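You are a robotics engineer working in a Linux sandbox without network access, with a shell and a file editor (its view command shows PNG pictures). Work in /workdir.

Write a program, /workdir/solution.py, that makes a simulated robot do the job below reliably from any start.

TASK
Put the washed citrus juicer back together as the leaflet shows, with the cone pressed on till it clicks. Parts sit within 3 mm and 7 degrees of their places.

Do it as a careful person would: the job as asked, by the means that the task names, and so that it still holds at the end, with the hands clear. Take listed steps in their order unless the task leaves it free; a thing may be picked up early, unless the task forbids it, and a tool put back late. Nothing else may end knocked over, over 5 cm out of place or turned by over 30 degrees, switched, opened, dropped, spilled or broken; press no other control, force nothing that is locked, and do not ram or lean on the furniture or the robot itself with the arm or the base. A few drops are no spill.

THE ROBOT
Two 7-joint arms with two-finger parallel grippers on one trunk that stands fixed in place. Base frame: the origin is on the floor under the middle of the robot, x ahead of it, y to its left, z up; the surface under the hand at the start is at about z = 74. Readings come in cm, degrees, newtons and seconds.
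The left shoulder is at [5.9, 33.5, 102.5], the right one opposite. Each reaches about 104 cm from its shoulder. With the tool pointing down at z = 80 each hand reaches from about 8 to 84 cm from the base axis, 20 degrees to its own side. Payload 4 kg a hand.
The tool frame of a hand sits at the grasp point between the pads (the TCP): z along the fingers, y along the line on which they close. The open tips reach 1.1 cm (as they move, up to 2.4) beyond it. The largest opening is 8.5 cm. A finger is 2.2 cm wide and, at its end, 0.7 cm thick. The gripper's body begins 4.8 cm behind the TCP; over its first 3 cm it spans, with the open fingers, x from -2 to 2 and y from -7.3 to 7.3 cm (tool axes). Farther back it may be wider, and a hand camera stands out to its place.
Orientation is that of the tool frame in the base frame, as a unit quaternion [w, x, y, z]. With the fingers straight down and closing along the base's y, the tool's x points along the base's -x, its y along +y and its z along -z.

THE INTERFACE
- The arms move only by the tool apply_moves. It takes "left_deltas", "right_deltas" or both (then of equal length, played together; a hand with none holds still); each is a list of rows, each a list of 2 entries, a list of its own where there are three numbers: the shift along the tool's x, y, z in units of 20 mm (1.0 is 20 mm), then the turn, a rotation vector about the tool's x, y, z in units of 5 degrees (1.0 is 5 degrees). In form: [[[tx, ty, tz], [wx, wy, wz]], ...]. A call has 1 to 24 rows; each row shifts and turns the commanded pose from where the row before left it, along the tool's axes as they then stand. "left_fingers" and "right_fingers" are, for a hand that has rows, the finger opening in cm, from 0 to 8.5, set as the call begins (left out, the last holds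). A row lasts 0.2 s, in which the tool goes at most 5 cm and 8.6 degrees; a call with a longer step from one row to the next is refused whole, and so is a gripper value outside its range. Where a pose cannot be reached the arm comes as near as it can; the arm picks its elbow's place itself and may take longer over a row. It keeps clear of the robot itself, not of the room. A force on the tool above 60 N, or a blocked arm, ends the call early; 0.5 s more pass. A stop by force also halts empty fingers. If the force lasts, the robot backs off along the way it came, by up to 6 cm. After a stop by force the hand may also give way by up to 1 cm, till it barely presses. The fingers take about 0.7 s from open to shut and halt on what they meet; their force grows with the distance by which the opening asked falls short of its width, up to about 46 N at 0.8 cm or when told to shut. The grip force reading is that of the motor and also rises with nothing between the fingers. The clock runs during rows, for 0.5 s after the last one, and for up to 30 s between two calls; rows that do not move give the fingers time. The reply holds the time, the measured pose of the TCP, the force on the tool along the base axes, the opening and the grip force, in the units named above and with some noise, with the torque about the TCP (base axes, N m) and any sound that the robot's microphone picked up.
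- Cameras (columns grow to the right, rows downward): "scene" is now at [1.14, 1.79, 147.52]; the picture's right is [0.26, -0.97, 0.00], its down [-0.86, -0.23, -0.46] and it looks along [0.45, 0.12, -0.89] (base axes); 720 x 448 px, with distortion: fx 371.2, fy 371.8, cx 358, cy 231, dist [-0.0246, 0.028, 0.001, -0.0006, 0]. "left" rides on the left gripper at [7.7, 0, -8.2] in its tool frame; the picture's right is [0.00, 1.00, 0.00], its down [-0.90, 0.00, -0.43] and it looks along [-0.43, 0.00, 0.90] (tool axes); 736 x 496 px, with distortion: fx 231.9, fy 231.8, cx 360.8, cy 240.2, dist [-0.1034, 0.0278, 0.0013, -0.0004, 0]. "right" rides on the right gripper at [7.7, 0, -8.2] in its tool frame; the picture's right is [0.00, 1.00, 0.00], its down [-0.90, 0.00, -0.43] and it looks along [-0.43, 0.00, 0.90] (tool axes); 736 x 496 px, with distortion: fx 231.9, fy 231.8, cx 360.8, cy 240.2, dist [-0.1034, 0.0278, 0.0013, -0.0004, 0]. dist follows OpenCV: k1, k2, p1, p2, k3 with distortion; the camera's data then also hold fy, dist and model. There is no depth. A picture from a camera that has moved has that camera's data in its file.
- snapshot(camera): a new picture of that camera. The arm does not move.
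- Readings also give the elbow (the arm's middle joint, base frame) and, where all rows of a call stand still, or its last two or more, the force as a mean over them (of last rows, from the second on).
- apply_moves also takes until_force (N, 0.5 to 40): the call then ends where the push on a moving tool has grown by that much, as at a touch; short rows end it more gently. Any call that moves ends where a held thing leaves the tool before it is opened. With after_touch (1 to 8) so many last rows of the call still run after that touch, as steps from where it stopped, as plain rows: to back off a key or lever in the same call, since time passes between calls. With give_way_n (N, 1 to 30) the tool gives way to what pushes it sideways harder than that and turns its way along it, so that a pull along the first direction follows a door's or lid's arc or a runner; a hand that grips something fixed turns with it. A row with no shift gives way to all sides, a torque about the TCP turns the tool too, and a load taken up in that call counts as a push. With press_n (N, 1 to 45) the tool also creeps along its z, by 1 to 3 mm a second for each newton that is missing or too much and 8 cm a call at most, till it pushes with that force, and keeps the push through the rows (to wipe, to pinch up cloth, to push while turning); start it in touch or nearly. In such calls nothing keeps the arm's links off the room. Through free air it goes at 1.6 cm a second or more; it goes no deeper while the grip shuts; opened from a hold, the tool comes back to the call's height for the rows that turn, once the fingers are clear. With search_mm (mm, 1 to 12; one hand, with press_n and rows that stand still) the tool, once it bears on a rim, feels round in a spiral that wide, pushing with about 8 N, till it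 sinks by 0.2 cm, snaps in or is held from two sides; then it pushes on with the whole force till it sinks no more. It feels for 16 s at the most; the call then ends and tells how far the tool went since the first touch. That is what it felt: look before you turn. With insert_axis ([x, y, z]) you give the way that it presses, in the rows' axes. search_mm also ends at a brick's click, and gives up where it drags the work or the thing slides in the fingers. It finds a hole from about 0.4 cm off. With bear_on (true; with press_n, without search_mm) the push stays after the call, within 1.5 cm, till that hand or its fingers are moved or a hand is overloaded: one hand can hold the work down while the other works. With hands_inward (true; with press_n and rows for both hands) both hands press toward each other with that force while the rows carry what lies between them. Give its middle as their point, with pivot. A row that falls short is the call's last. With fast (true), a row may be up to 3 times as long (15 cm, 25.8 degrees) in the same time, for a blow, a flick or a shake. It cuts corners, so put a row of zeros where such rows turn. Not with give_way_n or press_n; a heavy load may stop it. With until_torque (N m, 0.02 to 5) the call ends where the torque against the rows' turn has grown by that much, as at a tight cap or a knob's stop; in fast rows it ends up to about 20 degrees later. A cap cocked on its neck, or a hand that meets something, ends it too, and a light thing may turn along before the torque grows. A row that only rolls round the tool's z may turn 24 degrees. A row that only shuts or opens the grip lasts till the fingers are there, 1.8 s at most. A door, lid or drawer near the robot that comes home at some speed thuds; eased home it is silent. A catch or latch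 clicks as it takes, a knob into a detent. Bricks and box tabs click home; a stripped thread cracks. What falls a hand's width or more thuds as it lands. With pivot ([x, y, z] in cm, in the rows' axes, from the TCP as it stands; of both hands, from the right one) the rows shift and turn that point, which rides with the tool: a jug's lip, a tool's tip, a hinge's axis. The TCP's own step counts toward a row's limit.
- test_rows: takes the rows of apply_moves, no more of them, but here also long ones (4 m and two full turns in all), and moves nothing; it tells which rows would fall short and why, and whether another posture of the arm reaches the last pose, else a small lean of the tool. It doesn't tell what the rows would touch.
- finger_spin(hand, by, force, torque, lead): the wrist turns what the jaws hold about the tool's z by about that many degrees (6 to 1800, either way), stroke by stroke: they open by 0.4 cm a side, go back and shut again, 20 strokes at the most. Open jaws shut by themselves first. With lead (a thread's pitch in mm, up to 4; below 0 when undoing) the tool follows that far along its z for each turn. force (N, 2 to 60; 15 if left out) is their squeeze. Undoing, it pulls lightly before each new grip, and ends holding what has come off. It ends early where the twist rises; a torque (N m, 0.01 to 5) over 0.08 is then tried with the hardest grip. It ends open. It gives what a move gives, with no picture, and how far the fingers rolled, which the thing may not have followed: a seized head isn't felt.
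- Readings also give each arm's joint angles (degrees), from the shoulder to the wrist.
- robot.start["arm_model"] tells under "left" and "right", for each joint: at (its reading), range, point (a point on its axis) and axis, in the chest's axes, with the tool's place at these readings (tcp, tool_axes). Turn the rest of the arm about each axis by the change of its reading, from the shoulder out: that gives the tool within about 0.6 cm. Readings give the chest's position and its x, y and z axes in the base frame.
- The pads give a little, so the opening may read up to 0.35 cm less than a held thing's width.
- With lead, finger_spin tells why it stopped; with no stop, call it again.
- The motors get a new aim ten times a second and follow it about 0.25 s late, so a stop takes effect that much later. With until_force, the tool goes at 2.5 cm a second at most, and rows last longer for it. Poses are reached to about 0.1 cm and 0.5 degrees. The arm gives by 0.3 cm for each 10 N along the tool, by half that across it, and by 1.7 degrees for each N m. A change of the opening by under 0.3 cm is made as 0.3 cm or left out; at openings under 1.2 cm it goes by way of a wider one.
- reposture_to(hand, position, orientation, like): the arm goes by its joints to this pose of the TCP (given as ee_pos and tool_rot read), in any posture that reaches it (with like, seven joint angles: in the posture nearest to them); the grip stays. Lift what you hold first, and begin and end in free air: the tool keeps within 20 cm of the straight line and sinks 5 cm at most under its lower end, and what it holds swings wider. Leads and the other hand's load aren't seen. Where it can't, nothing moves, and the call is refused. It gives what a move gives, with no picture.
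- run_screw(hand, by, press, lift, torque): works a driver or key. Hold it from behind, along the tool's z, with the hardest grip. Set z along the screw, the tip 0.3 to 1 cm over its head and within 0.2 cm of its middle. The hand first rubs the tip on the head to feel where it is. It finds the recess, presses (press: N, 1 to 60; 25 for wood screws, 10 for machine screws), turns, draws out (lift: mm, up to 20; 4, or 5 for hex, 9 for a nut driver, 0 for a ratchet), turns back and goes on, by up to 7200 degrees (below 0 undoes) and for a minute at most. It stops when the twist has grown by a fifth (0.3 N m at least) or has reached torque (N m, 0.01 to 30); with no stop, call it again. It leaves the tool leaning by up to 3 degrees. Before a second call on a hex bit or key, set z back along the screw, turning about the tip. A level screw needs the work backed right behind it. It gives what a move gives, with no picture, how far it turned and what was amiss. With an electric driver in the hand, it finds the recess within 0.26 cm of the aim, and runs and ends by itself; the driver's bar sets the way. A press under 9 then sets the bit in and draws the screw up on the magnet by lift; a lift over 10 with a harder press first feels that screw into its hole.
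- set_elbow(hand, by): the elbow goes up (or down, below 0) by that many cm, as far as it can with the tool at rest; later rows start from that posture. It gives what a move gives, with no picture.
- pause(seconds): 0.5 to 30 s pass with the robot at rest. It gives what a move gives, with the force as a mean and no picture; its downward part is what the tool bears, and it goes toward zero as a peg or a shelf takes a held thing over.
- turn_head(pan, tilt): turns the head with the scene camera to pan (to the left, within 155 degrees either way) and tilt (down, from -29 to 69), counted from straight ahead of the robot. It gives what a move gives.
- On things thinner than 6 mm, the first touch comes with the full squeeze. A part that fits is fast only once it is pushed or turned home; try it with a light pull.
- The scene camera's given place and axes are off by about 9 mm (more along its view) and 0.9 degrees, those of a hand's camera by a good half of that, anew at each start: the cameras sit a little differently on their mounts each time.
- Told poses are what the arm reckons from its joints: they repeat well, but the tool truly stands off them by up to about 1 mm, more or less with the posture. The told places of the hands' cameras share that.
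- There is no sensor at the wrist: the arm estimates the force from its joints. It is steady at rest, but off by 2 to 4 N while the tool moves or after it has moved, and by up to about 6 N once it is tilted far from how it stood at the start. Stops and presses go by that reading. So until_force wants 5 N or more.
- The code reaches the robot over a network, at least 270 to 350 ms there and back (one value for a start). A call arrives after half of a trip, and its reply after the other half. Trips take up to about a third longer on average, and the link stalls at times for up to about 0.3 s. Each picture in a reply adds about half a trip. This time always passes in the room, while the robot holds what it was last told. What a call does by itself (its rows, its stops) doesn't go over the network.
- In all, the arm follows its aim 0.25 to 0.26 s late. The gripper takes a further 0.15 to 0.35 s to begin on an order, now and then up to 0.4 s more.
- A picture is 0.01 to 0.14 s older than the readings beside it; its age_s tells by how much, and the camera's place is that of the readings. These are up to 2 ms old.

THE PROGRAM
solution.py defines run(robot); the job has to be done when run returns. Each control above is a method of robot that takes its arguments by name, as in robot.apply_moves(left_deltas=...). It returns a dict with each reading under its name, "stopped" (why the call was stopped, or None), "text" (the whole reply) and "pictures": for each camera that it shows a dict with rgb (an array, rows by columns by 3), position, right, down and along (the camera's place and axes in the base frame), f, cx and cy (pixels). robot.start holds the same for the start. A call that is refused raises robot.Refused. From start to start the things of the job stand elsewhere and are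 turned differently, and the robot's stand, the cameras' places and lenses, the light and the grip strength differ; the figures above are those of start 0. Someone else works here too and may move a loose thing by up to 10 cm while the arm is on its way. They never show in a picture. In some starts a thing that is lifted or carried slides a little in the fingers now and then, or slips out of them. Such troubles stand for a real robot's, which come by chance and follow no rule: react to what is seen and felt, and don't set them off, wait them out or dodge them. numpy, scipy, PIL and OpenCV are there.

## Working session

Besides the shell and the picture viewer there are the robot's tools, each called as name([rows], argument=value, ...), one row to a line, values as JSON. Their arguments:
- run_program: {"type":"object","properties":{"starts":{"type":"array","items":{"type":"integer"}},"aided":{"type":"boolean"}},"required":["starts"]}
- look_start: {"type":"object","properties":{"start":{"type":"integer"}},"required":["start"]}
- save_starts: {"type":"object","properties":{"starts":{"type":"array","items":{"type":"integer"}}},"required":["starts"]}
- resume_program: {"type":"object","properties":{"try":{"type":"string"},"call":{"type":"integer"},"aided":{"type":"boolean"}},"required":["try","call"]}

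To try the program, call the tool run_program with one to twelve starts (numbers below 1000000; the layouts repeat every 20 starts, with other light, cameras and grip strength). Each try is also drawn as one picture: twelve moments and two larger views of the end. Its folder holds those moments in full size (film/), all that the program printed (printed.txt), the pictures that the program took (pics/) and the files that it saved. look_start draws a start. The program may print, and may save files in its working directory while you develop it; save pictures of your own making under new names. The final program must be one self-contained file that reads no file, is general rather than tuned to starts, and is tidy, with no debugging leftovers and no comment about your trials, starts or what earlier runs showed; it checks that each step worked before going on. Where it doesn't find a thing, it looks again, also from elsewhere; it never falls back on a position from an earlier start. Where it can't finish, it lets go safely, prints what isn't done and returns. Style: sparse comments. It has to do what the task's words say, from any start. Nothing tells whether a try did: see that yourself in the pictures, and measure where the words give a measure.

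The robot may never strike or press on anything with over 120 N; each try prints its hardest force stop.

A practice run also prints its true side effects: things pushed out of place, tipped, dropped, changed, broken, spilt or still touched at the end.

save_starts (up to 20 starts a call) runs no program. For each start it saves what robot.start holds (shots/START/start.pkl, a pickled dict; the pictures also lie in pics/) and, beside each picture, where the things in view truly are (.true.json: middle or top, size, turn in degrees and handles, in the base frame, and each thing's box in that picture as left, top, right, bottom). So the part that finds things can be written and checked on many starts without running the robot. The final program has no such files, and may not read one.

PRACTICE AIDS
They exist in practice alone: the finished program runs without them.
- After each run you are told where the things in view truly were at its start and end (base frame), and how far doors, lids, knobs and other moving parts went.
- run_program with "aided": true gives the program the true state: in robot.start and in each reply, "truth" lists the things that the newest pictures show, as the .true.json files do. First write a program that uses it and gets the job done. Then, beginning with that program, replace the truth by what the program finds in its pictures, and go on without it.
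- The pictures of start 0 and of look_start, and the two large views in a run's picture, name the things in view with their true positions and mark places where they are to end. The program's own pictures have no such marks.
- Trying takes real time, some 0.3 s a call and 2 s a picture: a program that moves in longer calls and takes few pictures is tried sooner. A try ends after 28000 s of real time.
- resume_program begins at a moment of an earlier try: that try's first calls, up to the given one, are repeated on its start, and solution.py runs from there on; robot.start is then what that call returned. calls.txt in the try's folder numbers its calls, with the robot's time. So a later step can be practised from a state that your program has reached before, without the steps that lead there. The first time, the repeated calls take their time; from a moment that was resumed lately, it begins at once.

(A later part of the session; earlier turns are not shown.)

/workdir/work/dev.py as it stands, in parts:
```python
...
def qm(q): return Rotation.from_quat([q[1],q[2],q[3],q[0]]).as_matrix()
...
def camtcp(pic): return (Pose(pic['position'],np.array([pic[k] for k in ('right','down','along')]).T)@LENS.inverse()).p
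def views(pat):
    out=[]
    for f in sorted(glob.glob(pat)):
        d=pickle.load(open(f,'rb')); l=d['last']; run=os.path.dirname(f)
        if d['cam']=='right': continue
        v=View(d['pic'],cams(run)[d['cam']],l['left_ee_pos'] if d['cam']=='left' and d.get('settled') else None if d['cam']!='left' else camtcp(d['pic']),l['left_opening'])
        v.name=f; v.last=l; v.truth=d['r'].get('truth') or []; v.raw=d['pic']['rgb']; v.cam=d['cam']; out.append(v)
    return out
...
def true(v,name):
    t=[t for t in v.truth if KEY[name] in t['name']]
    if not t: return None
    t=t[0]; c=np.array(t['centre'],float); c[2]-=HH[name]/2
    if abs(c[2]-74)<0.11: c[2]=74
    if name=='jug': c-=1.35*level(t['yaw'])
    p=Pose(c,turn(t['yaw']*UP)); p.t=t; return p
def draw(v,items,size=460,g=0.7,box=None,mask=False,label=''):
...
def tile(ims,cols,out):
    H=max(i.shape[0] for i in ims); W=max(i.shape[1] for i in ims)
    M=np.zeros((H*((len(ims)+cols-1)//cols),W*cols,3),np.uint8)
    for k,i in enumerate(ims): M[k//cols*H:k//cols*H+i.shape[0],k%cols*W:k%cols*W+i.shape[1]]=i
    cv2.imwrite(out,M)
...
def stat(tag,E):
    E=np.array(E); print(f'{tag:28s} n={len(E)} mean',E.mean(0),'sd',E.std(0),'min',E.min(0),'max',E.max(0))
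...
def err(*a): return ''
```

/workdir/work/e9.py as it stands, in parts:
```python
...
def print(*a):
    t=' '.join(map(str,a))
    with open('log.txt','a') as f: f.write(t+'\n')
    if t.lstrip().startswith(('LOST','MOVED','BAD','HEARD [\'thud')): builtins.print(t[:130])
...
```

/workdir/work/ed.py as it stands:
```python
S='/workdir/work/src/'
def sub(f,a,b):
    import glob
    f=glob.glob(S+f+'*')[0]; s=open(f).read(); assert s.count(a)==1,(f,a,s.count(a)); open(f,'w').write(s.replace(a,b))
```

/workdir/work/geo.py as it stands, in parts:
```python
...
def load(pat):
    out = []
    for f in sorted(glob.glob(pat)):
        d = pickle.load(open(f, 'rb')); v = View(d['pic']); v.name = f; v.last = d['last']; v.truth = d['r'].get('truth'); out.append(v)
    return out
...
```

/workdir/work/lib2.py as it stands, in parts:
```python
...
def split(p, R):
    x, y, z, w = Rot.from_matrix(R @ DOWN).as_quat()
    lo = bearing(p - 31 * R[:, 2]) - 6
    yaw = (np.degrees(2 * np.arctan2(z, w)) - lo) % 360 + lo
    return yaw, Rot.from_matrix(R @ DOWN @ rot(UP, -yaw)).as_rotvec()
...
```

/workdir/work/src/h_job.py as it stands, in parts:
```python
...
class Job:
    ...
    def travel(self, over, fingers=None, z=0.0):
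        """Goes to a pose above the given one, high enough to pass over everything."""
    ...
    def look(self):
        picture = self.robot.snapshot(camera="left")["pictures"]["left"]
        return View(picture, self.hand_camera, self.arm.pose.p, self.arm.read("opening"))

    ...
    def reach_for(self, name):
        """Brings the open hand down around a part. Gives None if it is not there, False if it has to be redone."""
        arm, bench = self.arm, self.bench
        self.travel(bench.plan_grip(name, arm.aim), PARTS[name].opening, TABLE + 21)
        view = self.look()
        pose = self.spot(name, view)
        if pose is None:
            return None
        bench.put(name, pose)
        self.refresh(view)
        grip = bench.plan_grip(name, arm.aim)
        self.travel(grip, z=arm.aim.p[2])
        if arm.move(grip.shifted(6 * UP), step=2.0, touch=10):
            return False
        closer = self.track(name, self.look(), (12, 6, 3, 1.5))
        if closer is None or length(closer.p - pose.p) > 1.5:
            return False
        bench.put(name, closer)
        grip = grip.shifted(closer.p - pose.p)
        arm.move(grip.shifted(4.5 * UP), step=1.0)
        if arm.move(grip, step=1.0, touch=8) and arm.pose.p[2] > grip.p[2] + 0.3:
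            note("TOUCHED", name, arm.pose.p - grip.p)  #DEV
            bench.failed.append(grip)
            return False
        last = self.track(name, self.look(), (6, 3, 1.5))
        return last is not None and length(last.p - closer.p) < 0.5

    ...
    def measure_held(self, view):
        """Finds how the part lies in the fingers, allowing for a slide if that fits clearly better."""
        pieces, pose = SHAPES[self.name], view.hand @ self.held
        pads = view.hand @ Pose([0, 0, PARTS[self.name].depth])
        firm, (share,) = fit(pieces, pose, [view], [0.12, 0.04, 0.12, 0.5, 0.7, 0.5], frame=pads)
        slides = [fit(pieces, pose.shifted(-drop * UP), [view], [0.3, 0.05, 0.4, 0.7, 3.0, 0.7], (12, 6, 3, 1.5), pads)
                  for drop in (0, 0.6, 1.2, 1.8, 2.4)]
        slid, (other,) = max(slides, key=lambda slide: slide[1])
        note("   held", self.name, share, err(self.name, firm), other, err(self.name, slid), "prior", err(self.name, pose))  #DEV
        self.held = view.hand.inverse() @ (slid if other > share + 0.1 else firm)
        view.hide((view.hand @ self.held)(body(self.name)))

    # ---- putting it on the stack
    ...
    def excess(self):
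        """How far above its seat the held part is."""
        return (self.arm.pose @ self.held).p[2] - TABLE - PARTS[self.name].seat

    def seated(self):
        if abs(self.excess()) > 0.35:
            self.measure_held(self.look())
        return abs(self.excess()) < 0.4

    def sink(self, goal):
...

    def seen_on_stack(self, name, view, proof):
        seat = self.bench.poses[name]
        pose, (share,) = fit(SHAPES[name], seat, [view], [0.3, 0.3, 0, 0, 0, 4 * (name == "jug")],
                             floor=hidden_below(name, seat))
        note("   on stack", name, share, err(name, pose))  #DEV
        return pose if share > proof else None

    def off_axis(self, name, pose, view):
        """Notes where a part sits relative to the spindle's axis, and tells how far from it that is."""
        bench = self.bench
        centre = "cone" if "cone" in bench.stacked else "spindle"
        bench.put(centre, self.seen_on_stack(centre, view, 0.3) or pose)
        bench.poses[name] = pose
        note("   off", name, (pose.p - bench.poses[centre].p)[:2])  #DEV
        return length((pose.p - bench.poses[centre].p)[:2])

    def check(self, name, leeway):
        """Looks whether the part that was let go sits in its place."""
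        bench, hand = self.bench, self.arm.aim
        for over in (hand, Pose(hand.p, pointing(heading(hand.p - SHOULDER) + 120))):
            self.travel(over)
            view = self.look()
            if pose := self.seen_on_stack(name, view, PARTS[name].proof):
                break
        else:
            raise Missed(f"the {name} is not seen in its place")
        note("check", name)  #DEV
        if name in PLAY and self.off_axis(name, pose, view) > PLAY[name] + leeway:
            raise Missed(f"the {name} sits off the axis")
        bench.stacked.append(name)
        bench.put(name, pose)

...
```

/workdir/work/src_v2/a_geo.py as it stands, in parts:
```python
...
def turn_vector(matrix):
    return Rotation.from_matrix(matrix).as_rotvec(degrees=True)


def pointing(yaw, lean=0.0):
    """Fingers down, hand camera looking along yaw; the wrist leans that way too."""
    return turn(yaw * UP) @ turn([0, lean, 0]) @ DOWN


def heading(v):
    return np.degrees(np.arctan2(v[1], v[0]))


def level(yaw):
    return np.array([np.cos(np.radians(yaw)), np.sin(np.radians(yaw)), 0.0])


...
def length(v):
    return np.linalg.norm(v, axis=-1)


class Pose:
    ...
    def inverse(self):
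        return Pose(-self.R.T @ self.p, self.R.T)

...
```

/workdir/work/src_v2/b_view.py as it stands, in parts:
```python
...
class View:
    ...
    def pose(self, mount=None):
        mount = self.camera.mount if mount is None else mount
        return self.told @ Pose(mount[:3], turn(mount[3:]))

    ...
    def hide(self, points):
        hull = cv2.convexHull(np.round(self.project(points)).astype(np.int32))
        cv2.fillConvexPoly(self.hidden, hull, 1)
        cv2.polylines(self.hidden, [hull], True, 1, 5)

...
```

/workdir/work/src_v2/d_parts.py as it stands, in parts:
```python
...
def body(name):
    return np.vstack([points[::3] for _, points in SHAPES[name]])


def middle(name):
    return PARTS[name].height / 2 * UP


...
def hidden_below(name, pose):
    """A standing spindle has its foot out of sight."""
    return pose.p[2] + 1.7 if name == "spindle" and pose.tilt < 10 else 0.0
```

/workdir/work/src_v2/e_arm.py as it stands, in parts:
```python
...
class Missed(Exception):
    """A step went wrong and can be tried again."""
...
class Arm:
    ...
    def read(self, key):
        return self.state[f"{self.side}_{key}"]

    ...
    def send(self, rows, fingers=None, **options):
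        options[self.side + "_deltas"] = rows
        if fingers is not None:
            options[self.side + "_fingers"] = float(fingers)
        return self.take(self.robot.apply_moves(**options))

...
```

resume_program(try="021_start66", call=80, aided=true)

```text
start 66: the program ran to its end; ended at 169 s after 11 calls; force stops 0; side effects: none; picture: runs/022_start66/film.png
truly, at the start (base frame, cm): juicer motor base middle [49.2, 11.5, 77.9], turned -180.0 degrees; drive spindle middle [28.4, 17.5, 78.8], turned -76.0 degrees; juice jug middle [28.3, -17.7, 77.4], turned -87.0 degrees; pulp strainer middle [44.1, 32.3, 75.5], turned 160.0 degrees; dust cover middle [47.1, -12.6, 77.8], turned 26.0 degrees; reamer cone middle [26.7, 32.7, 76.6], turned 57.0 degrees; leaflet middle [71.6, -2.7, 87.3], turned -88.0 degrees; spindle holder middle [28.4, 17.5, 75.0], turned -76.0 degrees; ice pack middle [34.5, -46.5, 75.1], turned -90.0 degrees; short divider middle [47.3, -55.0, 77.4], turned -90.0 degrees; long divider middle [51.4, -55.0, 77.4], turned -90.0 degrees; peg rack middle [49.5, -55.0, 75.5], turned -90.0 degrees; dressing pot middle [35.5, -56.0, 76.0], turned -90.0 degrees
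truly, at the end (base frame, cm): juicer motor base middle [49.3, 11.5, 77.9], turned -180.0 degrees; drive spindle middle [49.5, 11.7, 84.6], turned -120.0 degrees; juice jug middle [49.2, 10.1, 83.6], turned -97.0 degrees; pulp strainer middle [49.4, 11.5, 88.1], turned 160.0 degrees; dust cover middle [47.1, -12.6, 77.8], turned 26.0 degrees; reamer cone middle [26.7, 32.7, 76.6], turned 57.0 degrees; leaflet middle [71.6, -2.7, 87.3], turned -88.0 degrees; spindle holder middle [28.4, 17.5, 75.0], turned -76.0 degrees; ice pack middle [34.5, -46.5, 75.1], turned -90.0 degrees; dressing pot middle [35.5, -56.0, 76.0], turned -90.0 degrees; short divider middle [47.3, -55.0, 77.4], turned -90.0 degrees; long divider middle [51.4, -55.0, 77.4], turned -90.0 degrees; peg rack middle [49.5, -55.0, 75.5], turned -90.0 degrees; lunch box middle [44.5, -75.5, 77.0], turned -90.0 degrees
start [46.92, 5.09, 90.06] 0.41 [-1.4, 0.0, 1.9] [0.21, -0.19, -0.09] stopped in row 4 (left hand): the force on the tool changed by as much as was asked; the commanded pose now lies on the row's line, as far along as the tool got None
    juicer mot [49.3, 11.5, 77.9] -180.0 0;    drive spin [49.4, 11.6, 84.6] -119.0 1;    juice jug [49.2, 10.1, 83.6] -97.0 0;    pulp strai [49.3, 11.3, 88.1] 160.0 2;
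open [47.03, 5.13, 90.34] 1.8 [-1.9, -0.7, 0.2] [0.12, -0.46, -0.11] None None
    juicer mot [49.3, 11.5, 77.9] -180.0 0;    drive spin [49.5, 11.7, 84.6] -120.0 3;    juice jug [49.2, 10.1, 83.6] -97.0 0;    pulp strai [49.4, 11.5, 88.1] 160.0 5;
wait [47.03, 5.12, 90.35] 1.8 [-1.9, -0.7, 0.3] [0.12, -0.43, -0.11] None None
    juicer mot [49.3, 11.5, 77.9] -180.0 0;    drive spin [49.5, 11.7, 84.6] -120.0 3;    juice jug [49.2, 10.1, 83.6] -97.0 0;    pulp strai [49.4, 11.5, 88.1] 160.0 5;
rise [46.86, 5.1, 90.9] 1.8 [-1.5, 1.2, -0.5] [-0.2, -0.34, -0.02] None None
    juicer mot [49.3, 11.5, 77.9] -180.0 0;    drive spin [49.5, 11.7, 84.6] -120.0 3;    juice jug [49.2, 10.1, 83.6] -97.0 0;    pulp strai [49.4, 11.5, 88.1] 160.0 5;
rise [46.86, 5.12, 91.64] 1.8 [0.0, 1.1, -0.1] [-0.19, -0.04, -0.19] None None
    juicer mot [49.3, 11.5, 77.9] -180.0 0;    drive spin [49.5, 11.7, 84.6] -120.0 3;    juice jug [49.2, 10.1, 83.6] -97.0 0;    pulp strai [49.4, 11.5, 88.1] 160.0 5;
rise [46.87, 5.12, 92.46] 1.8 [-0.4, 0.1, 1.2] [-0.07, -0.1, -0.09] None None
    juicer mot [49.3, 11.5, 77.9] -180.0 0;    drive spin [49.5, 11.7, 84.6] -120.0 3;    juice jug [49.2, 10.1, 83.6] -97.0 0;    pulp strai [49.4, 11.5, 88.1] 160.0 5;
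```

```bash
cd /workdir && cat > solution.py <<'EOF'
def run(robot):
    r = robot.start
    s = robot.snapshot(camera="left")
    print(r.get("left_ee_pos"), r.get("left_opening"), r.get("left_wrist_force"), r.get("left_moment"), str(r.get("stopped"))[:30], r.get("heard"))
    for t in s["truth"]:
        if any(w in t["name"] for w in ("motor", "drive", "juice jug", "strainer")):
            print("   ", t["name"][:10], t["centre"], t["yaw"], t["tilt"], end=";")
EOF
```

```text
(no output)
```

resume_program(try="021_start66", call=79, aided=true)

```text
start 66: the program ran to its end; ended at 156 s after 1 calls; force stops 0; side effects: juicer sieve is still touched; picture: runs/023_start66/film.png
truly, at the start (base frame, cm): juicer motor base middle [49.2, 11.5, 77.9], turned -180.0 degrees; drive spindle middle [28.4, 17.5, 78.8], turned -76.0 degrees; juice jug middle [28.3, -17.7, 77.4], turned -87.0 degrees; pulp strainer middle [44.1, 32.3, 75.5], turned 160.0 degrees; dust cover middle [47.1, -12.6, 77.8], turned 26.0 degrees; reamer cone middle [26.7, 32.7, 76.6], turned 57.0 degrees; leaflet middle [71.6, -2.7, 87.3], turned -88.0 degrees; spindle holder middle [28.4, 17.5, 75.0], turned -76.0 degrees; ice pack middle [34.5, -46.5, 75.1], turned -90.0 degrees; short divider middle [47.3, -55.0, 77.4], turned -90.0 degrees; long divider middle [51.4, -55.0, 77.4], turned -90.0 degrees; peg rack middle [49.5, -55.0, 75.5], turned -90.0 degrees; dressing pot middle [35.5, -56.0, 76.0], turned -90.0 degrees
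truly, at the end (base frame, cm): juicer motor base middle [49.2, 11.5, 77.9], turned -180.0 degrees; drive spindle middle [49.3, 11.4, 84.6], turned -120.0 degrees; juice jug middle [49.2, 10.1, 83.6], turned -90.0 degrees; pulp strainer middle [49.2, 11.4, 88.0], turned 161.0 degrees; dust cover middle [47.1, -12.6, 77.8], turned 26.0 degrees; reamer cone middle [26.7, 32.7, 76.6], turned 57.0 degrees; leaflet middle [71.6, -2.7, 87.3], turned -88.0 degrees; spindle holder middle [28.4, 17.5, 75.0], turned -76.0 degrees; ice pack middle [34.5, -46.5, 75.1], turned -90.0 degrees; dressing pot middle [35.5, -56.0, 76.0], turned -90.0 degrees; short divider middle [47.3, -55.0, 77.4], turned -90.0 degrees; long divider middle [51.4, -55.0, 77.4], turned -90.0 degrees; peg rack middle [49.5, -55.0, 75.5], turned -90.0 degrees; lunch box middle [44.5, -75.5, 77.0], turned -90.0 degrees
[46.88, 5.11, 90.64] 0.41 [-1.4, 1.4, 0.8] [-0.21, -0.44, 0.12] None None
    juicer mot [49.2, 11.5, 77.9] -180.0 0;    drive spin [49.3, 11.4, 84.6] -120.0 0;    juice jug [49.2, 10.1, 83.6] -90.0 0;    pulp strai [49.2, 11.4, 88.0] 161.0 1;
```

resume_program(try="021_start66", call=77, aided=true)

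```text
start 66: the program ran to its end; ended at 154 s after 1 calls; force stops 0; side effects: juicer sieve is still touched; picture: runs/024_start66/film.png
truly, at the start (base frame, cm): juicer motor base middle [49.2, 11.5, 77.9], turned -180.0 degrees; drive spindle middle [28.4, 17.5, 78.8], turned -76.0 degrees; juice jug middle [28.3, -17.7, 77.4], turned -87.0 degrees; pulp strainer middle [44.1, 32.3, 75.5], turned 160.0 degrees; dust cover middle [47.1, -12.6, 77.8], turned 26.0 degrees; reamer cone middle [26.7, 32.7, 76.6], turned 57.0 degrees; leaflet middle [71.6, -2.7, 87.3], turned -88.0 degrees; spindle holder middle [28.4, 17.5, 75.0], turned -76.0 degrees; ice pack middle [34.5, -46.5, 75.1], turned -90.0 degrees; short divider middle [47.3, -55.0, 77.4], turned -90.0 degrees; long divider middle [51.4, -55.0, 77.4], turned -90.0 degrees; peg rack middle [49.5, -55.0, 75.5], turned -90.0 degrees; dressing pot middle [35.5, -56.0, 76.0], turned -90.0 degrees
truly, at the end (base frame, cm): juicer motor base middle [49.2, 11.5, 77.9], turned -180.0 degrees; drive spindle middle [49.3, 11.4, 84.6], turned -120.0 degrees; juice jug middle [49.2, 10.1, 83.6], turned -90.0 degrees; pulp strainer middle [49.2, 11.4, 89.4], turned 161.0 degrees; dust cover middle [47.1, -12.6, 77.8], turned 26.0 degrees; reamer cone middle [26.7, 32.7, 76.6], turned 57.0 degrees; leaflet middle [71.6, -2.7, 87.3], turned -88.0 degrees; spindle holder middle [28.4, 17.5, 75.0], turned -76.0 degrees; ice pack middle [34.5, -46.5, 75.1], turned -90.0 degrees; dressing pot middle [35.5, -56.0, 76.0], turned -90.0 degrees; short divider middle [47.3, -55.0, 77.4], turned -90.0 degrees; long divider middle [51.4, -55.0, 77.4], turned -90.0 degrees; peg rack middle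 [49.5, -55.0, 75.5], turned -90.0 degrees; lunch box middle [44.5, -75.5, 77.0], turned -90.0 degrees
[46.88, 5.13, 92.05] 0.41 [-1.2, 0.9, -0.9] [-0.12, -0.2, 0.07] None None
    juicer mot [49.2, 11.5, 77.9] -180.0 0;    drive spin [49.3, 11.4, 84.6] -120.0 0;    juice jug [49.2, 10.1, 83.6] -90.0 0;    pulp strai [49.2, 11.4, 89.4] 161.0 1;
```

```bash
cd /workdir && grep -E "strainer|sink" runs/021_start67/log.txt | sed -n '/shut strainer/,/check strainer/p' | cut -c1-170; grep -l "strainer did not go" runs/*/log.txt; cat > solution.py <<'EOF'
def show(robot, r):
    s = robot.snapshot(camera="left")
    print(r.get("left_ee_pos"), r.get("left_wrist_force"), r.get("left_moment"), r.get("heard"), end=" ")
    for t in s["truth"]:
        if any(w in t["name"] for w in ("drive", "juice jug", "strainer")):
            print(t["name"][:3], t["centre"], t["yaw"], t["tilt"], end="; ")
    print()
def run(robot):
    S = [[0, 0, 0], [0, 0, 0]]
    for k in range(8):
        show(robot, robot.apply_moves(left_deltas=[[[0, 0, 0.05], [0, 0, 0]], S, S]))
EOF
```

```text
 20 164.3    shut strainer 0.45
 21 169.9    held strainer 0.81 e[0.08 0.08 -0.02]t0.2/1 0.85 e[0.08 0.08 -0.03]t0.3/1 prior e[0.22 0.05 -0.01]t0.3/1
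 21 183.2    sink True 0.51 [0.03 0.00] [-1.10 0.30 -0.60]
 22 183.2    held strainer 0.88 e[-0.03 0.10 -0.08]t0.2/1 0.88 e[-0.03 0.10 -0.09]t0.2/1 prior e[-0.02 0.09 -0.10]t0.3/1
 22 183.2 MISSED strainer the strainer did not go down to its seat
 23 187.6    held strainer 0.83 e[0.01 0.06 -0.06]t0.1/1 0.85 e[0.01 0.07 -0.08]t0.2/1 prior e[0.01 0.06 -0.05]t0.2/1
 23 201.4    sink True -0.06 [0.01 -0.02] [-0.80 0.90 1.90]
 24 205.6    on stack strainer 0.71 e[0.05 0.02 0.00]t0.0/0
 24 205.6 check strainer
runs/021_start67/log.txt
```

resume_program(try="021_start66", call=79, aided=true)

```text
start 66: the program ran to its end; ended at 172 s after 16 calls; force stops 0; side effects: juicer sieve is still touched; picture: runs/025_start66/film.png
truly, at the start (base frame, cm): juicer motor base middle [49.2, 11.5, 77.9], turned -180.0 degrees; drive spindle middle [28.4, 17.5, 78.8], turned -76.0 degrees; juice jug middle [28.3, -17.7, 77.4], turned -87.0 degrees; pulp strainer middle [44.1, 32.3, 75.5], turned 160.0 degrees; dust cover middle [47.1, -12.6, 77.8], turned 26.0 degrees; reamer cone middle [26.7, 32.7, 76.6], turned 57.0 degrees; leaflet middle [71.6, -2.7, 87.3], turned -88.0 degrees; spindle holder middle [28.4, 17.5, 75.0], turned -76.0 degrees; ice pack middle [34.5, -46.5, 75.1], turned -90.0 degrees; short divider middle [47.3, -55.0, 77.4], turned -90.0 degrees; long divider middle [51.4, -55.0, 77.4], turned -90.0 degrees; peg rack middle [49.5, -55.0, 75.5], turned -90.0 degrees; dressing pot middle [35.5, -56.0, 76.0], turned -90.0 degrees
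truly, at the end (base frame, cm): juicer motor base middle [49.2, 11.5, 77.9], turned -180.0 degrees; drive spindle middle [49.3, 11.4, 84.6], turned -120.0 degrees; juice jug middle [49.2, 10.1, 83.6], turned -90.0 degrees; pulp strainer middle [49.2, 11.4, 87.5], turned 161.0 degrees; dust cover middle [47.1, -12.6, 77.8], turned 26.0 degrees; reamer cone middle [26.7, 32.7, 76.6], turned 57.0 degrees; leaflet middle [71.6, -2.7, 87.3], turned -88.0 degrees; spindle holder middle [28.4, 17.5, 75.0], turned -76.0 degrees; ice pack middle [34.5, -46.5, 75.1], turned -90.0 degrees; dressing pot middle [35.5, -56.0, 76.0], turned -90.0 degrees; short divider middle [47.3, -55.0, 77.4], turned -90.0 degrees; long divider middle [51.4, -55.0, 77.4], turned -90.0 degrees; peg rack middle [49.5, -55.0, 75.5], turned -90.0 degrees; lunch box middle [44.5, -75.5, 77.0], turned -90.0 degrees
[46.87, 5.11, 90.51] [-1.8, 0.7, 1.0] [-0.12, -0.4, 0.09] None dri [49.3, 11.4, 84.6] -120.0 0; jui [49.2, 10.1, 83.6] -90.0 0; pul [49.2, 11.4, 87.9] 161.0 1; 
[46.87, 5.11, 90.42] [-1.6, 0.1, 1.4] [-0.14, -0.36, -0.04] None dri [49.3, 11.4, 84.6] -120.0 0; jui [49.2, 10.1, 83.6] -90.0 0; pul [49.2, 11.4, 87.8] 161.0 1; 
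[46.85, 5.12, 90.28] [-1.1, 0.3, 1.5] [-0.1, -0.31, 0.01] None dri [49.3, 11.4, 84.6] -120.0 0; jui [49.2, 10.1, 83.6] -90.0 0; pul [49.2, 11.4, 87.6] 161.0 1; 
[46.85, 5.12, 90.29] [-1.1, 0.2, 1.4] [-0.09, -0.31, 0.01] None dri [49.3, 11.4, 84.6] -120.0 0; jui [49.2, 10.1, 83.6] -90.0 0; pul [49.2, 11.4, 87.6] 161.0 1; 
[46.86, 5.12, 90.18] [-1.3, 0.4, 1.4] [-0.15, -0.38, -0.04] None dri [49.3, 11.4, 84.6] -120.0 0; jui [49.2, 10.1, 83.6] -90.0 0; pul [49.2, 11.4, 87.6] 161.0 1; 
[46.85, 5.11, 90.08] [-1.1, 0.4, 2.0] [-0.14, -0.27, 0.12] None dri [49.3, 11.4, 84.6] -120.0 0; jui [49.2, 10.1, 83.6] -90.0 0; pul [49.2, 11.4, 87.5] 161.0 0; 
[46.86, 5.1, 90.04] [-0.9, 0.1, 4.1] [-0.01, -0.1, 0.09] None dri [49.3, 11.4, 84.6] -120.0 0; jui [49.2, 10.1, 83.6] -90.0 0; pul [49.2, 11.4, 87.5] 161.0 0; 
[46.86, 5.1, 90.03] [-1.2, 0.4, 5.9] [-0.01, -0.08, 0.1] None dri [49.3, 11.4, 84.6] -120.0 0; jui [49.2, 10.1, 83.6] -90.0 0; pul [49.2, 11.4, 87.5] 161.0 0;
```

```bash
cd /workdir && cat > work/t27.py <<'EOF'
exec(open('/workdir/work/dev.py').read())
import re
R={}
for run in sum((sorted(glob.glob('runs/'+p)) for p in sys.argv[1:]),[]):
    seen=set()
    for l in open(run+'/log.txt'):
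        m=re.match(r'\s*(\d+).*on stack (\w+) ([\d.]+)',l)
        if not m or int(m[1]) in seen: continue
        n,name=int(m[1]),m[2]; seen.add(n)
        f=glob.glob(f'{run}/snap_{n:02d}_check*')
        if not f: continue
        v=views(f[0])[0]; t=true(v,name); b=true(v,'base')
        if t is None or b is None: continue
        seat=Pose([*b.p[:2],TABLE+PARTS[name].seat],t.R if name=='jug' else None)
        pose,(s,)=fit(SHAPES[name],seat,[v],[.3,.3,.3,2,2,4*(name=='jug')],(10,6,3,1.5),Pose(seat(middle(name))),floor=hidden_below(name,seat))
        dz=pose(middle(name))[2]-seat(middle(name))[2]
        bad=abs(t.p[2]-seat.p[2])>.15 or t.t['tilt']>1
        if bad: print('BAD',run[5:],n,name,'true dz %.1f t%d'%(t.p[2]-seat.p[2],t.t['tilt']),'fixed',m[3],'free %.2f dz %.2f tilt %.1f'%(s,dz,pose.tilt))
        else: R.setdefault(name,[]).append([float(m[3]),s,dz,pose.tilt])
for k in R: stat(k,R[k])
EOF
python work/t27.py '017*' '019*' '020*' '021*'
```

```text
BAD 021_start66 20 strainer true dz 0.6 t5 fixed 0.22 free 0.86 dz 0.58 tilt 5.1
BAD 021_start66 21 strainer true dz 0.6 t5 fixed 0.54 free 0.69 dz 0.43 tilt 1.9
spindle                      n=20 mean [0.73 0.74 0.03 0.83] sd [0.1  0.11 0.11 0.71] min [ 0.52  0.48 -0.18  0.17] max [0.85 0.92 0.21 3.37]
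jug                          n=21 mean [0.49 0.51 0.03 0.87] sd [0.05 0.05 0.13 0.75] min [ 0.33  0.39 -0.3   0.22] max [0.57 0.58 0.36 2.79]
strainer                     n=21 mean [ 0.77  0.81 -0.03  0.57] sd [0.07 0.05 0.03 0.19] min [ 0.62  0.69 -0.08  0.2 ] max [0.88 0.88 0.02 0.86]
cone                         n=19 mean [0.74 0.75 0.01 0.6 ] sd [0.07 0.08 0.05 0.24] min [ 0.56  0.55 -0.12  0.19] max [0.88 0.85 0.06 1.13]
cover                        n=19 mean [0.64 0.71 0.03 1.81] sd [0.05 0.06 0.13 1.17] min [ 0.54  0.58 -0.21  0.17] max [0.72 0.82 0.22 3.94]
```

```bash
cd /workdir && cat > /tmp/e2.py <<'EOF'
exec(open('/workdir/work/ed.py').read())
sub('h','''        if abs(self.excess()) > 0.35:
            self.measure_held(self.look())
        return abs(self.excess()) < 0.4
''','''        """The strainer, held by its rim, can tip in the fingers, so the hand's height alone does not tell."""
        if abs(self.excess()) > 0.35 or self.name == "strainer":
            self.measure_held(self.look())
        return abs(self.excess()) < 0.4
''')
sub('h','''    def seen_on_stack(self, name, view, proof):
        seat = self.bench.poses[name]
        pose, (share,) = fit(SHAPES[name], seat, [view], [0.3, 0.3, 0, 0, 0, 4 * (name == "jug")],
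                             floor=hidden_below(name, seat))
        note("   on stack", name, share, err(name, pose))  #DEV
        return pose if share > proof else None
''','''    def fit_on_stack(self, name, view, give=0.0):
        """Fits a part near its seat; with give it may also be raised and tilted."""
        seat = self.bench.poses[name]
        spread = [0.3, 0.3, give, 7 * give, 7 * give, 4 * (name == "jug")]
        pose, (share,) = fit(SHAPES[name], seat, [view], spread, (10, 6, 3, 1.5) if give else (6, 3, 1.5),
                             floor=hidden_below(name, seat))
        note("   on stack" if not give else "   loose", name, share, err(name, pose))  #DEV
        return pose, share
''')
sub('h','''        bench.put(centre, self.seen_on_stack(centre, view, 0.3) or pose)
''','''        found, share = self.fit_on_stack(centre, view)
        bench.put(centre, found if share > 0.3 else pose)
''')
sub('h','''        bench, hand = self.bench, self.arm.aim
        for over in (hand, Pose(hand.p, pointing(heading(hand.p - SHOULDER) + 120))):
            self.travel(over)
            view = self.look()
            if pose := self.seen_on_stack(name, view, PARTS[name].proof):
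                break
''','''        bench, seat = self.bench, self.bench.poses[name]
        yaw = heading(seat.p - SHOULDER) + 120
        for over in (self.arm.aim, Pose(seat.p + 4 * level(yaw), pointing(yaw))):
            self.travel(over)
            view = self.look()
            (pose, share), (loose, better) = self.fit_on_stack(name, view), self.fit_on_stack(name, view, 0.3)
            if better > max(share + 0.12, PARTS[name].proof) and loose.p[2] > seat.p[2] + 0.3:
                bench.put(name, loose)
                raise Missed(f"the {name} sits too high")
            if share > PARTS[name].proof:
                break
''')
EOF
python /tmp/e2.py && grep -n seen_on_stack work/src/*; ls runs/022_start66/pics | head; cat > work/t28.py <<'EOF'
exec(open('/workdir/work/dev.py').read())
def note(*a): print(*[x if isinstance(x,str) else np.round(x,2) for x in a])
v0=views('runs/021_start66/snap_19*')[0]
t=true(v0,'strainer')
job=Job.__new__(Job); job.name='strainer'; job.held=v0.hand.inverse()@t
job.measure_held(v0)
f=sorted(glob.glob('runs/022_start66/pics/*left.png'))
print(f[:3])
for g in f[:2]:
    j=json.load(open(g[:-4]+'.json')); j['rgb']=cv2.imread(g)[...,::-1]
    v=View(j,v0.camera,camtcp(j),0.41); held=job.held
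    print(v.hand.p,(v.hand@held).p); job.measure_held(v); print('excess',(v.hand@job.held).p[2]-86,(v.hand@job.held).tilt); job.held=held
EOF
python work/t28.py; grep -n -B3 -A6 "HUNT" runs/021_start60/log.txt | cut -c1-150; grep -B8 -A5 FEEL runs/021_start64/log.txt | cut -c1-170
```

```text
104_left.json
104_left.png
106_left.json
106_left.png
108_left.json
108_left.png
111_left.json
111_left.png
113_left.json
113_left.png
   held strainer 0.76  0.78  prior 
['runs/022_start66/pics/104_left.png', 'runs/022_start66/pics/106_left.png', 'runs/022_start66/pics/108_left.png']
[47.01  4.99 90.25] [49.43 11.38 86.22]
   held strainer 0.14  0.35  prior 
excess 0.3371375700261723 6.027134274367212
[47.1   5.13 90.34] [49.52 11.53 86.33]
   held strainer 0.53  0.83  prior 
excess 0.6421170978598241 4.643679821431373
23-  6  37.3    plan spindle 0.84 [-9.45 36.21 52.07 193.80] lean 20.00
24-  7  45.3    track spindle 0.60 e[0.42 0.10 -0.13]t0.5/0
25-  8  50.2    track spindle 0.78 e[-0.09 0.01 -0.17]t0.4/0
26:  8  50.2 HUNT spindle
27- 12  69.0    found spindle 0.92e[-0.06 -0.02 0.08]t0.0/0 0.91e[-0.06 -0.02 0.07]t0.1/0 0.91e[-0.06 -0.02 0.07]t0.1/0
28- 12  69.0    plan spindle 1.02 [-10.24 36.33 52.40 192.44] lean 19.97
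29- 13  84.4    spot spindle 0.87 e[-0.05 -0.06 0.00]t0.0/0
30- 13  84.4    plan spindle 0.83 [-9.47 36.18 52.04 193.81] lean 20.00
31- 14  92.0    track spindle 0.61 e[0.35 0.06 -0.10]t0.1/0
32- 15  97.0    track spindle 0.82 e[-0.11 0.01 -0.17]t0.3/0
  9  69.2    twist -24.00 1.32 143.54 None
  9  70.7    twist -24.00 1.32 138.39 stopped in row 3 (left hand): the torque
  9  72.1    twist -24.00 1.29 135.06 stopped in row 3 (left hand): the torque
  9  74.4    twist -24.00 0.70 120.22 stopped in row 8 (left hand): the torque
  9  75.8    twist 5.00 0.66 124.92 None
  9  77.2    twist 3.00 0.62 127.66 None
  9  78.6    twist -3.00 0.42 125.81 None
 10  78.6    held spindle 0.65 e[-0.35 0.23 0.08]t0.6/6 0.65 e[-0.40 0.30 0.09]t1.2/6 prior e[-0.31 0.20 0.02]t0.6/6
 10  96.3 FEEL spindle 0.09 
 10  97.7    twist 24.00 0.06 124.82 stopped in row 3 (left hand): the torque
 10  99.1    twist -5.00 0.06 120.13 None
 11 103.8    on stack spindle 0.83 e[-0.14 -0.00 0.00]t0.0/0
 11 103.8 check spindle
 11 103.8    plan jug 0.42 [-57.40 52.68 47.13 147.47] lean 0.00
```

```bash
cd /workdir && sed -i 's/for g in f\[:2\]:/for g in f[:1]:/; s/camtcp(j),0.41/[46.92,5.09,90.06],0.41/' work/t28.py && python work/t28.py && cat > work/t29.py <<'EOF'
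import re,glob,sys,numpy as np
np.set_printoptions(precision=2,suppress=True,linewidth=170)
R={}
for run in sum((sorted(glob.glob('runs/'+p)) for p in sys.argv[1:]),[]):
    L=open(run+'/log.txt').read().splitlines()
    for i,l in enumerate(L):
        if m:=re.search(r'shut (\w+)',l):
            tr=[re.search(r'track \w+ [\d.]+ e\[(.*?)\]\S*/(\d+)',x) for x in L[i-2:i]]
            sp=[s for x in L[max(0,i-9):i] if (s:=re.search(r'spot %s [\d.]+ e\[(.*?)\]'%m[1],x))]
            if all(tr) and sp and int(tr[0][2])<2:
                v=[np.array(x[1].split(),float) for x in (sp[-1],*tr)]
                R.setdefault(m[1],[]).append([np.hypot(*x[:2]) for x in v+[(v[1]+v[2])/2,(v[0]+v[2])/2]]+[abs(v[1][2]),abs(v[2][2])])
for k,E in R.items():
    E=np.array(E); print(k,len(E),'spot closer last avg(c,l) avg(s,l) | z c,l  rms',np.sqrt((E**2).mean(0)),'max',E.max(0))
EOF
python work/t29.py '017*' '020*' '021*'
```

```text
   held strainer 0.76  0.78  prior 
['runs/022_start66/pics/104_left.png', 'runs/022_start66/pics/106_left.png', 'runs/022_start66/pics/108_left.png']
[46.92  5.09 90.06] [49.34 11.48 86.03]
   held strainer 0.14  0.35  prior 
excess 0.14996361208946496 6.027140403667675
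spindle 30 spot closer last avg(c,l) avg(s,l) | z c,l  rms [0.28 0.11 0.16 0.12 0.17 0.06 0.09] max [0.75 0.36 0.35 0.26 0.42 0.12 0.23]
jug 30 spot closer last avg(c,l) avg(s,l) | z c,l  rms [0.1  0.08 0.08 0.08 0.09 0.02 0.03] max [0.22 0.16 0.16 0.16 0.18 0.04 0.08]
strainer 30 spot closer last avg(c,l) avg(s,l) | z c,l  rms [0.1  0.08 0.08 0.08 0.08 0.02 0.03] max [0.19 0.22 0.22 0.22 0.21 0.05 0.06]
cone 28 spot closer last avg(c,l) avg(s,l) | z c,l  rms [0.08 0.07 0.07 0.06 0.06 0.03 0.05] max [0.15 0.15 0.15 0.15 0.12 0.11 0.1 ]
cover 28 spot closer last avg(c,l) avg(s,l) | z c,l  rms [0.13 0.08 0.08 0.08 0.1  0.11 0.15] max [0.24 0.17 0.16 0.16 0.19 0.15 0.22]
```

```bash
cd /workdir && cat > /tmp/e3.py <<'EOF'
exec(open('/workdir/work/ed.py').read())
sub('h','for drop in (0, 0.6, 1.2, 1.8, 2.4)]','for drop in (0, -0.6, 0.6, 1.2, 1.8, 2.4)]')
sub('h','return last is not None and length(last.p - closer.p) < 0.5','return bool(last and length(last.p - closer.p) < 0.7)')
EOF
python /tmp/e3.py; cat >> work/t28.py <<'EOF'
    tile([draw(v,[(SHAPES['strainer'],v.hand@held)],700,box=(300,250,250)),draw(v,[(SHAPES['strainer'],Pose([49.3,11.3,86.6]))],700,box=(300,250,250))],2,'/tmp/a.png')
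EOF
python work/t28.py
```

```text
   held strainer 0.76  0.78  prior 
['runs/022_start66/pics/104_left.png', 'runs/022_start66/pics/106_left.png', 'runs/022_start66/pics/108_left.png']
[46.92  5.09 90.06] [49.34 11.48 86.03]
   held strainer 0.14  0.41  prior 
excess 1.0992159982220358 2.2273052013686327Traceback (most recent call last):
  File "/workdir/work/t28.py", line 13, in <module>
    tile([draw(v,[(SHAPES['strainer'],v.hand@held)],700,box=(300,250,250)),draw(v,[(SHAPES['strainer'],Pose([49.3,11.3,86.6]))],700,box=(300,250,250))],2,'/tmp/a.png')
          ~~~~^^^^^^^^^^^^^^^^^^^^^^^^^^^^^^^^^^^^^^^^^^^^^^^^^^^^^^^^^^^^
  File "<string>", line 35, in draw
AttributeError: 'View' object has no attribute 'raw'
```

View /tmp/a.png

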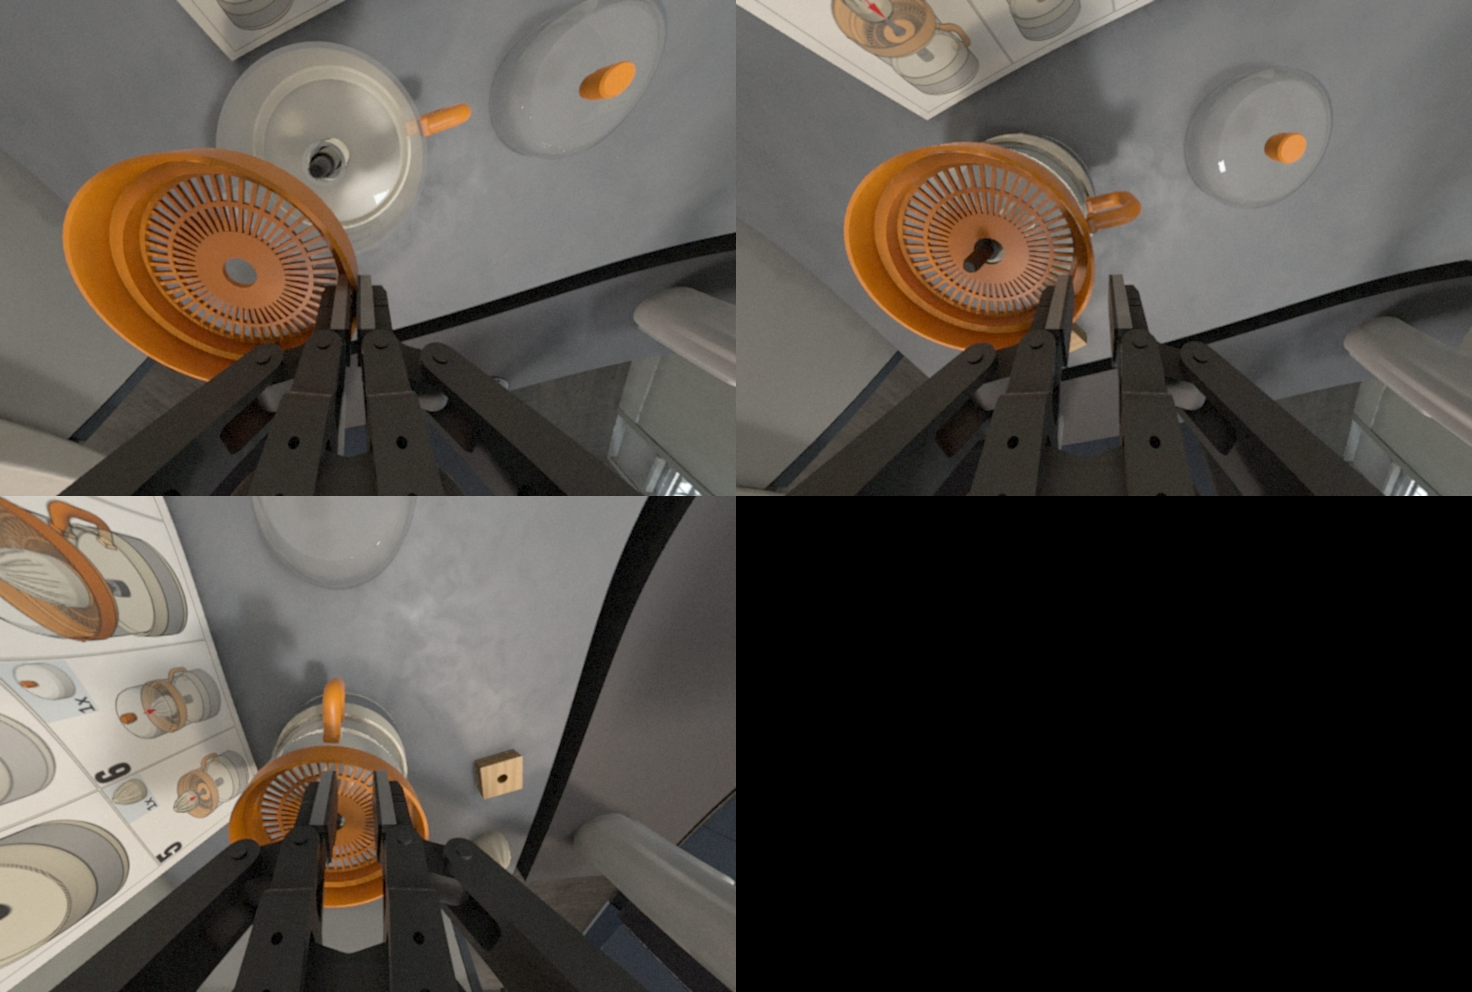

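```bash
cd /workdir && cat > work/t30.py <<'EOF'
exec(open('/workdir/work/dev.py').read())
for run in sorted(glob.glob('runs/021*'))[:12]:
    E=[];A=[]
    for f in sorted(glob.glob(run+'/snap*')):
        d=pickle.load(open(f,'rb'))
        if d['cam']!='left': continue
        l=d['last']; h=Pose(l['left_ee_pos'],qm(l['left_tool_rot']))
        pic=d['pic']; c=Pose(pic['position'],np.array([pic[k] for k in ('right','down','along')]).T)
        r=h.inverse()@c; E.append(np.r_[r.p-LENS.p,turn_vector(LENS.R.T@r.R)]); A.append(f.split('snap_')[1][:-4]+('*' if l['stopped'] else ''))
    E=np.array(E); m=np.median(E,0); k=np.abs(E-m)[:,:3].max(1).argmax()
    print(run[5:],m,'sd',E.std(0),'worst',A[k],E[k]-m)
print(d['r'].keys())
EOF
python work/t30.py
```

```text
021_start60 [-0.08  0.05  0.01 -0.04 -0.    0.07] sd [0.06 0.05 0.03 0.06 0.08 0.06] worst 02_calibrate [ 0.2  -0.01 -0.01  0.16 -0.06 -0.14]
021_start61 [-0.1   0.03  0.03 -0.03  0.06 -0.01] sd [0.05 0.06 0.03 0.07 0.07 0.06] worst 02_calibrate [ 0.2   0.03  0.    0.02  0.   -0.12]
021_start62 [ 0.   -0.06  0.04  0.01 -0.   -0.09] sd [0.03 0.04 0.02 0.05 0.06 0.05] worst 05_calibrate [ 0.07  0.15  0.    0.07 -0.12  0.13]
021_start63 [ 0.03 -0.05 -0.   -0.02 -0.03 -0.03] sd [0.07 0.07 0.03 0.08 0.06 0.06] worst 06_reach_for [-0.    0.19 -0.01  0.21  0.1   0.  ]
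021_start64 [ 0.04  0.01  0.01  0.07 -0.03 -0.07] sd [0.03 0.04 0.03 0.07 0.05 0.05] worst 15_line_up [-0.09  0.03  0.08 -0.07  0.06  0.06]
021_start65 [ 0.01 -0.04  0.02  0.06  0.02  0.01] sd [0.04 0.05 0.02 0.08 0.07 0.06] worst 02_calibrate [-0.06  0.12  0.04 -0.15 -0.03 -0.14]
021_start66 [ 0.04 -0.01  0.01 -0.04 -0.02  0.06] sd [0.06 0.07 0.02 0.07 0.12 0.05] worst 32_line_up [-0.02 -0.21 -0.01 -0.02  0.69 -0.08]
021_start67 [ 0.05  0.04  0.01  0.07  0.   -0.02] sd [0.05 0.06 0.03 0.1  0.07 0.06] worst 02_calibrate [-0.13 -0.14  0.   -0.19 -0.05 -0.17]
021_start68 [ 0.07  0.02  0.    0.06 -0.06  0.08] sd [0.04 0.04 0.02 0.05 0.04 0.06] worst 05_calibrate [-0.15  0.06 -0.01 -0.03  0.03  0.11]
021_start69 [-0.06 -0.04  0.02  0.01 -0.09  0.05] sd [0.06 0.06 0.02 0.09 0.07 0.07] worst 16_line_up [ 0.08  0.14 -0.03 -0.05  0.1   0.06]
021_start70 [ 0.02 -0.01  0.01  0.04  0.03  0.01] sd [0.05 0.07 0.02 0.06 0.05 0.05] worst 11_reach_for [ 0.05 -0.13  0.05 -0.05  0.03 -0.04]
021_start71 [-0.01 -0.07  0.01 -0.03  0.06 -0.06] sd [0.05 0.05 0.02 0.05 0.06 0.06] worst 02_calibrate [-0.09  0.19  0.    0.08 -0.07 -0.08]
dict_keys(['stopped', 'text', 'taken', 'truth'])
```

```bash
cd /workdir && cat > /tmp/e4.py <<'EOF'
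exec(open('/workdir/work/ed.py').read())
sub('h','''        """Finds how the part lies in the fingers, allowing for a slide if that fits clearly better."""''',
'''        """Finds how the part lies in the fingers, allowing for a slide. Tells whether it was recognised."""''')
sub('h','''        self.held = view.hand.inverse() @ (slid if other > share + 0.1 else firm)
        view.hide((view.hand @ self.held)(body(self.name)))
''','''        recognised = max(share, other) > PARTS[self.name].proof
        if recognised:
            self.held = view.hand.inverse() @ (slid if other > share + 0.1 else firm)
        view.hide((view.hand @ self.held)(body(self.name)))
        return recognised
''')
sub('h','''        if abs(self.excess()) > 0.35 or self.name == "strainer":
            self.measure_held(self.look())
        return abs(self.excess()) < 0.4
''','''        if abs(self.excess()) < 0.35 and self.name != "strainer":
            return True
        self.arm.send([STILL])
        return self.measure_held(self.look()) and abs(self.excess()) < 0.4
''')
EOF
python /tmp/e4.py; grep -h " held " runs/0{17,19,20,21}*/log.txt | awk '{m=$5; for(i=6;i<=NF;i++) if($i ~ /^0\.[0-9][0-9]$/ && $(i+1) ~ /^e\[/ && $i>m) m=$i; print $4, m}' | sort | awk '{a[$1]=a[$1]" "$2} END{for(k in a){n=split(a[k],v," "); print k, n, v[1],v[2],v[3],v[4],v[5], "median", v[int(n/2)]}}'
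```

```text
spindle 40 0.47 0.60 0.62 0.62 0.65 median 0.75
strainer 36 0.73 0.74 0.75 0.75 0.76 median 0.85
jug 34 0.46 0.50 0.52 0.57 0.57 median 0.67
cone 37 0.56 0.63 0.65 0.66 0.70 median 0.76
cover 32 0.53 0.55 0.59 0.59 0.59 median 0.63
0.67 1 nd):     median 
```

```bash
cd /workdir && cat work/x3.py; grep -h DROPPED runs/01[2-7]*/log.txt runs/021*/log.txt | cut -c1-100; for r in runs/019_* runs/020_*; do echo $r $(grep -c TOUCHED $r/log.txt) $(grep -E "Stopped" $r/printed.txt); done
```

```text
_place = Job.place; DONE = set()
def place(job, name):
    arm, bench = job.arm, job.bench
    if name in DONE: return _place(job, name)
    DONE.add(name); b = bench.poses['base'].p; home = bench.poses[name].p
    mode = int(round(b[0] / 3)) % 3; k = int(b[1] * 10) % 7
    def drop(at, height, lean=0):
        job.travel(arm.aim); hand = arm.aim.turned(lean * arm.aim.R[:, 1], arm.aim.p)
        pts = (hand @ job.held)(body(name)); c = (hand @ job.held)(middle(name))
        goal = hand.shifted([at[0] - c[0], at[1] - c[1], TABLE + height - pts[:, 2].min()])
        job.travel(goal); arm.move(goal, step=1.5, touch=5); arm.set_fingers(PARTS[name].width + 1.4); raise Dropped
    if name == 'spindle':
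        if mode == 0: drop(home + 1.0 * level(k * 50), 3.5)
        if mode == 1: drop(b + 3.2 * level(k * 50), 7.5, 12)
        if mode == 2: drop((home + b) / 2 + 9 * level(heading(home - b) + 90), 9, 5)
    if name == 'jug' and mode == 0: drop(b + 0.7 * level(k * 50), 7.3)
    if name == 'strainer' and mode == 1: drop(b + 0.45 * level(k * 50), 12.9)
    if name == 'cover' and mode == 2: drop(b + 1.0 * level(k * 50), 15.3)
    return _place(job, name)
Job.place = place
 13  91.9 DROPPED jug [39.14 -16.55 87.84] 
 35 259.7 DROPPED cover [54.58 -0.28 91.21] snap
 15 144.4 DROPPED jug [30.67 -13.66 89.12] 
 23 212.8 DROPPED strainer [46.02 26.08 95.07] thud
 26 235.7 DROPPED strainer [41.79 34.60 87.49] thud
 13 114.9 DROPPED jug [28.55 -16.56 86.99] 
 28 256.1 DROPPED cover [56.86 -9.75 98.86] snap
 20 155.1 DROPPED strainer [50.81 33.56 88.41] 
 12 134.6 DROPPED spindle [53.43 9.40 89.96] 
 20 151.1 DROPPED strainer [45.06 27.47 87.09] 
 22 196.0 DROPPED strainer [55.49 33.90 85.27] 
 20 161.3 DROPPED strainer [47.82 26.24 86.32] 
 15 112.6 DROPPED jug [34.70 -10.24 87.26] 
 28 240.0 DROPPED cover [34.58 9.72 102.11] snapthud
runs/019_start42 0
runs/019_start44 0
runs/019_start46 0
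runs/019_start47 0
runs/019_start50 5 Stopped: the spindle was not found.
runs/019_start59 1 Stopped: the spindle lies so that the hand cannot take it.
runs/020_start45 9 Stopped: the spindle was not found.
runs/020_start50 2
runs/020_start51 3
runs/020_start55 0
runs/020_start57 6 Stopped: the spindle was not found.
runs/020_start59 2
```

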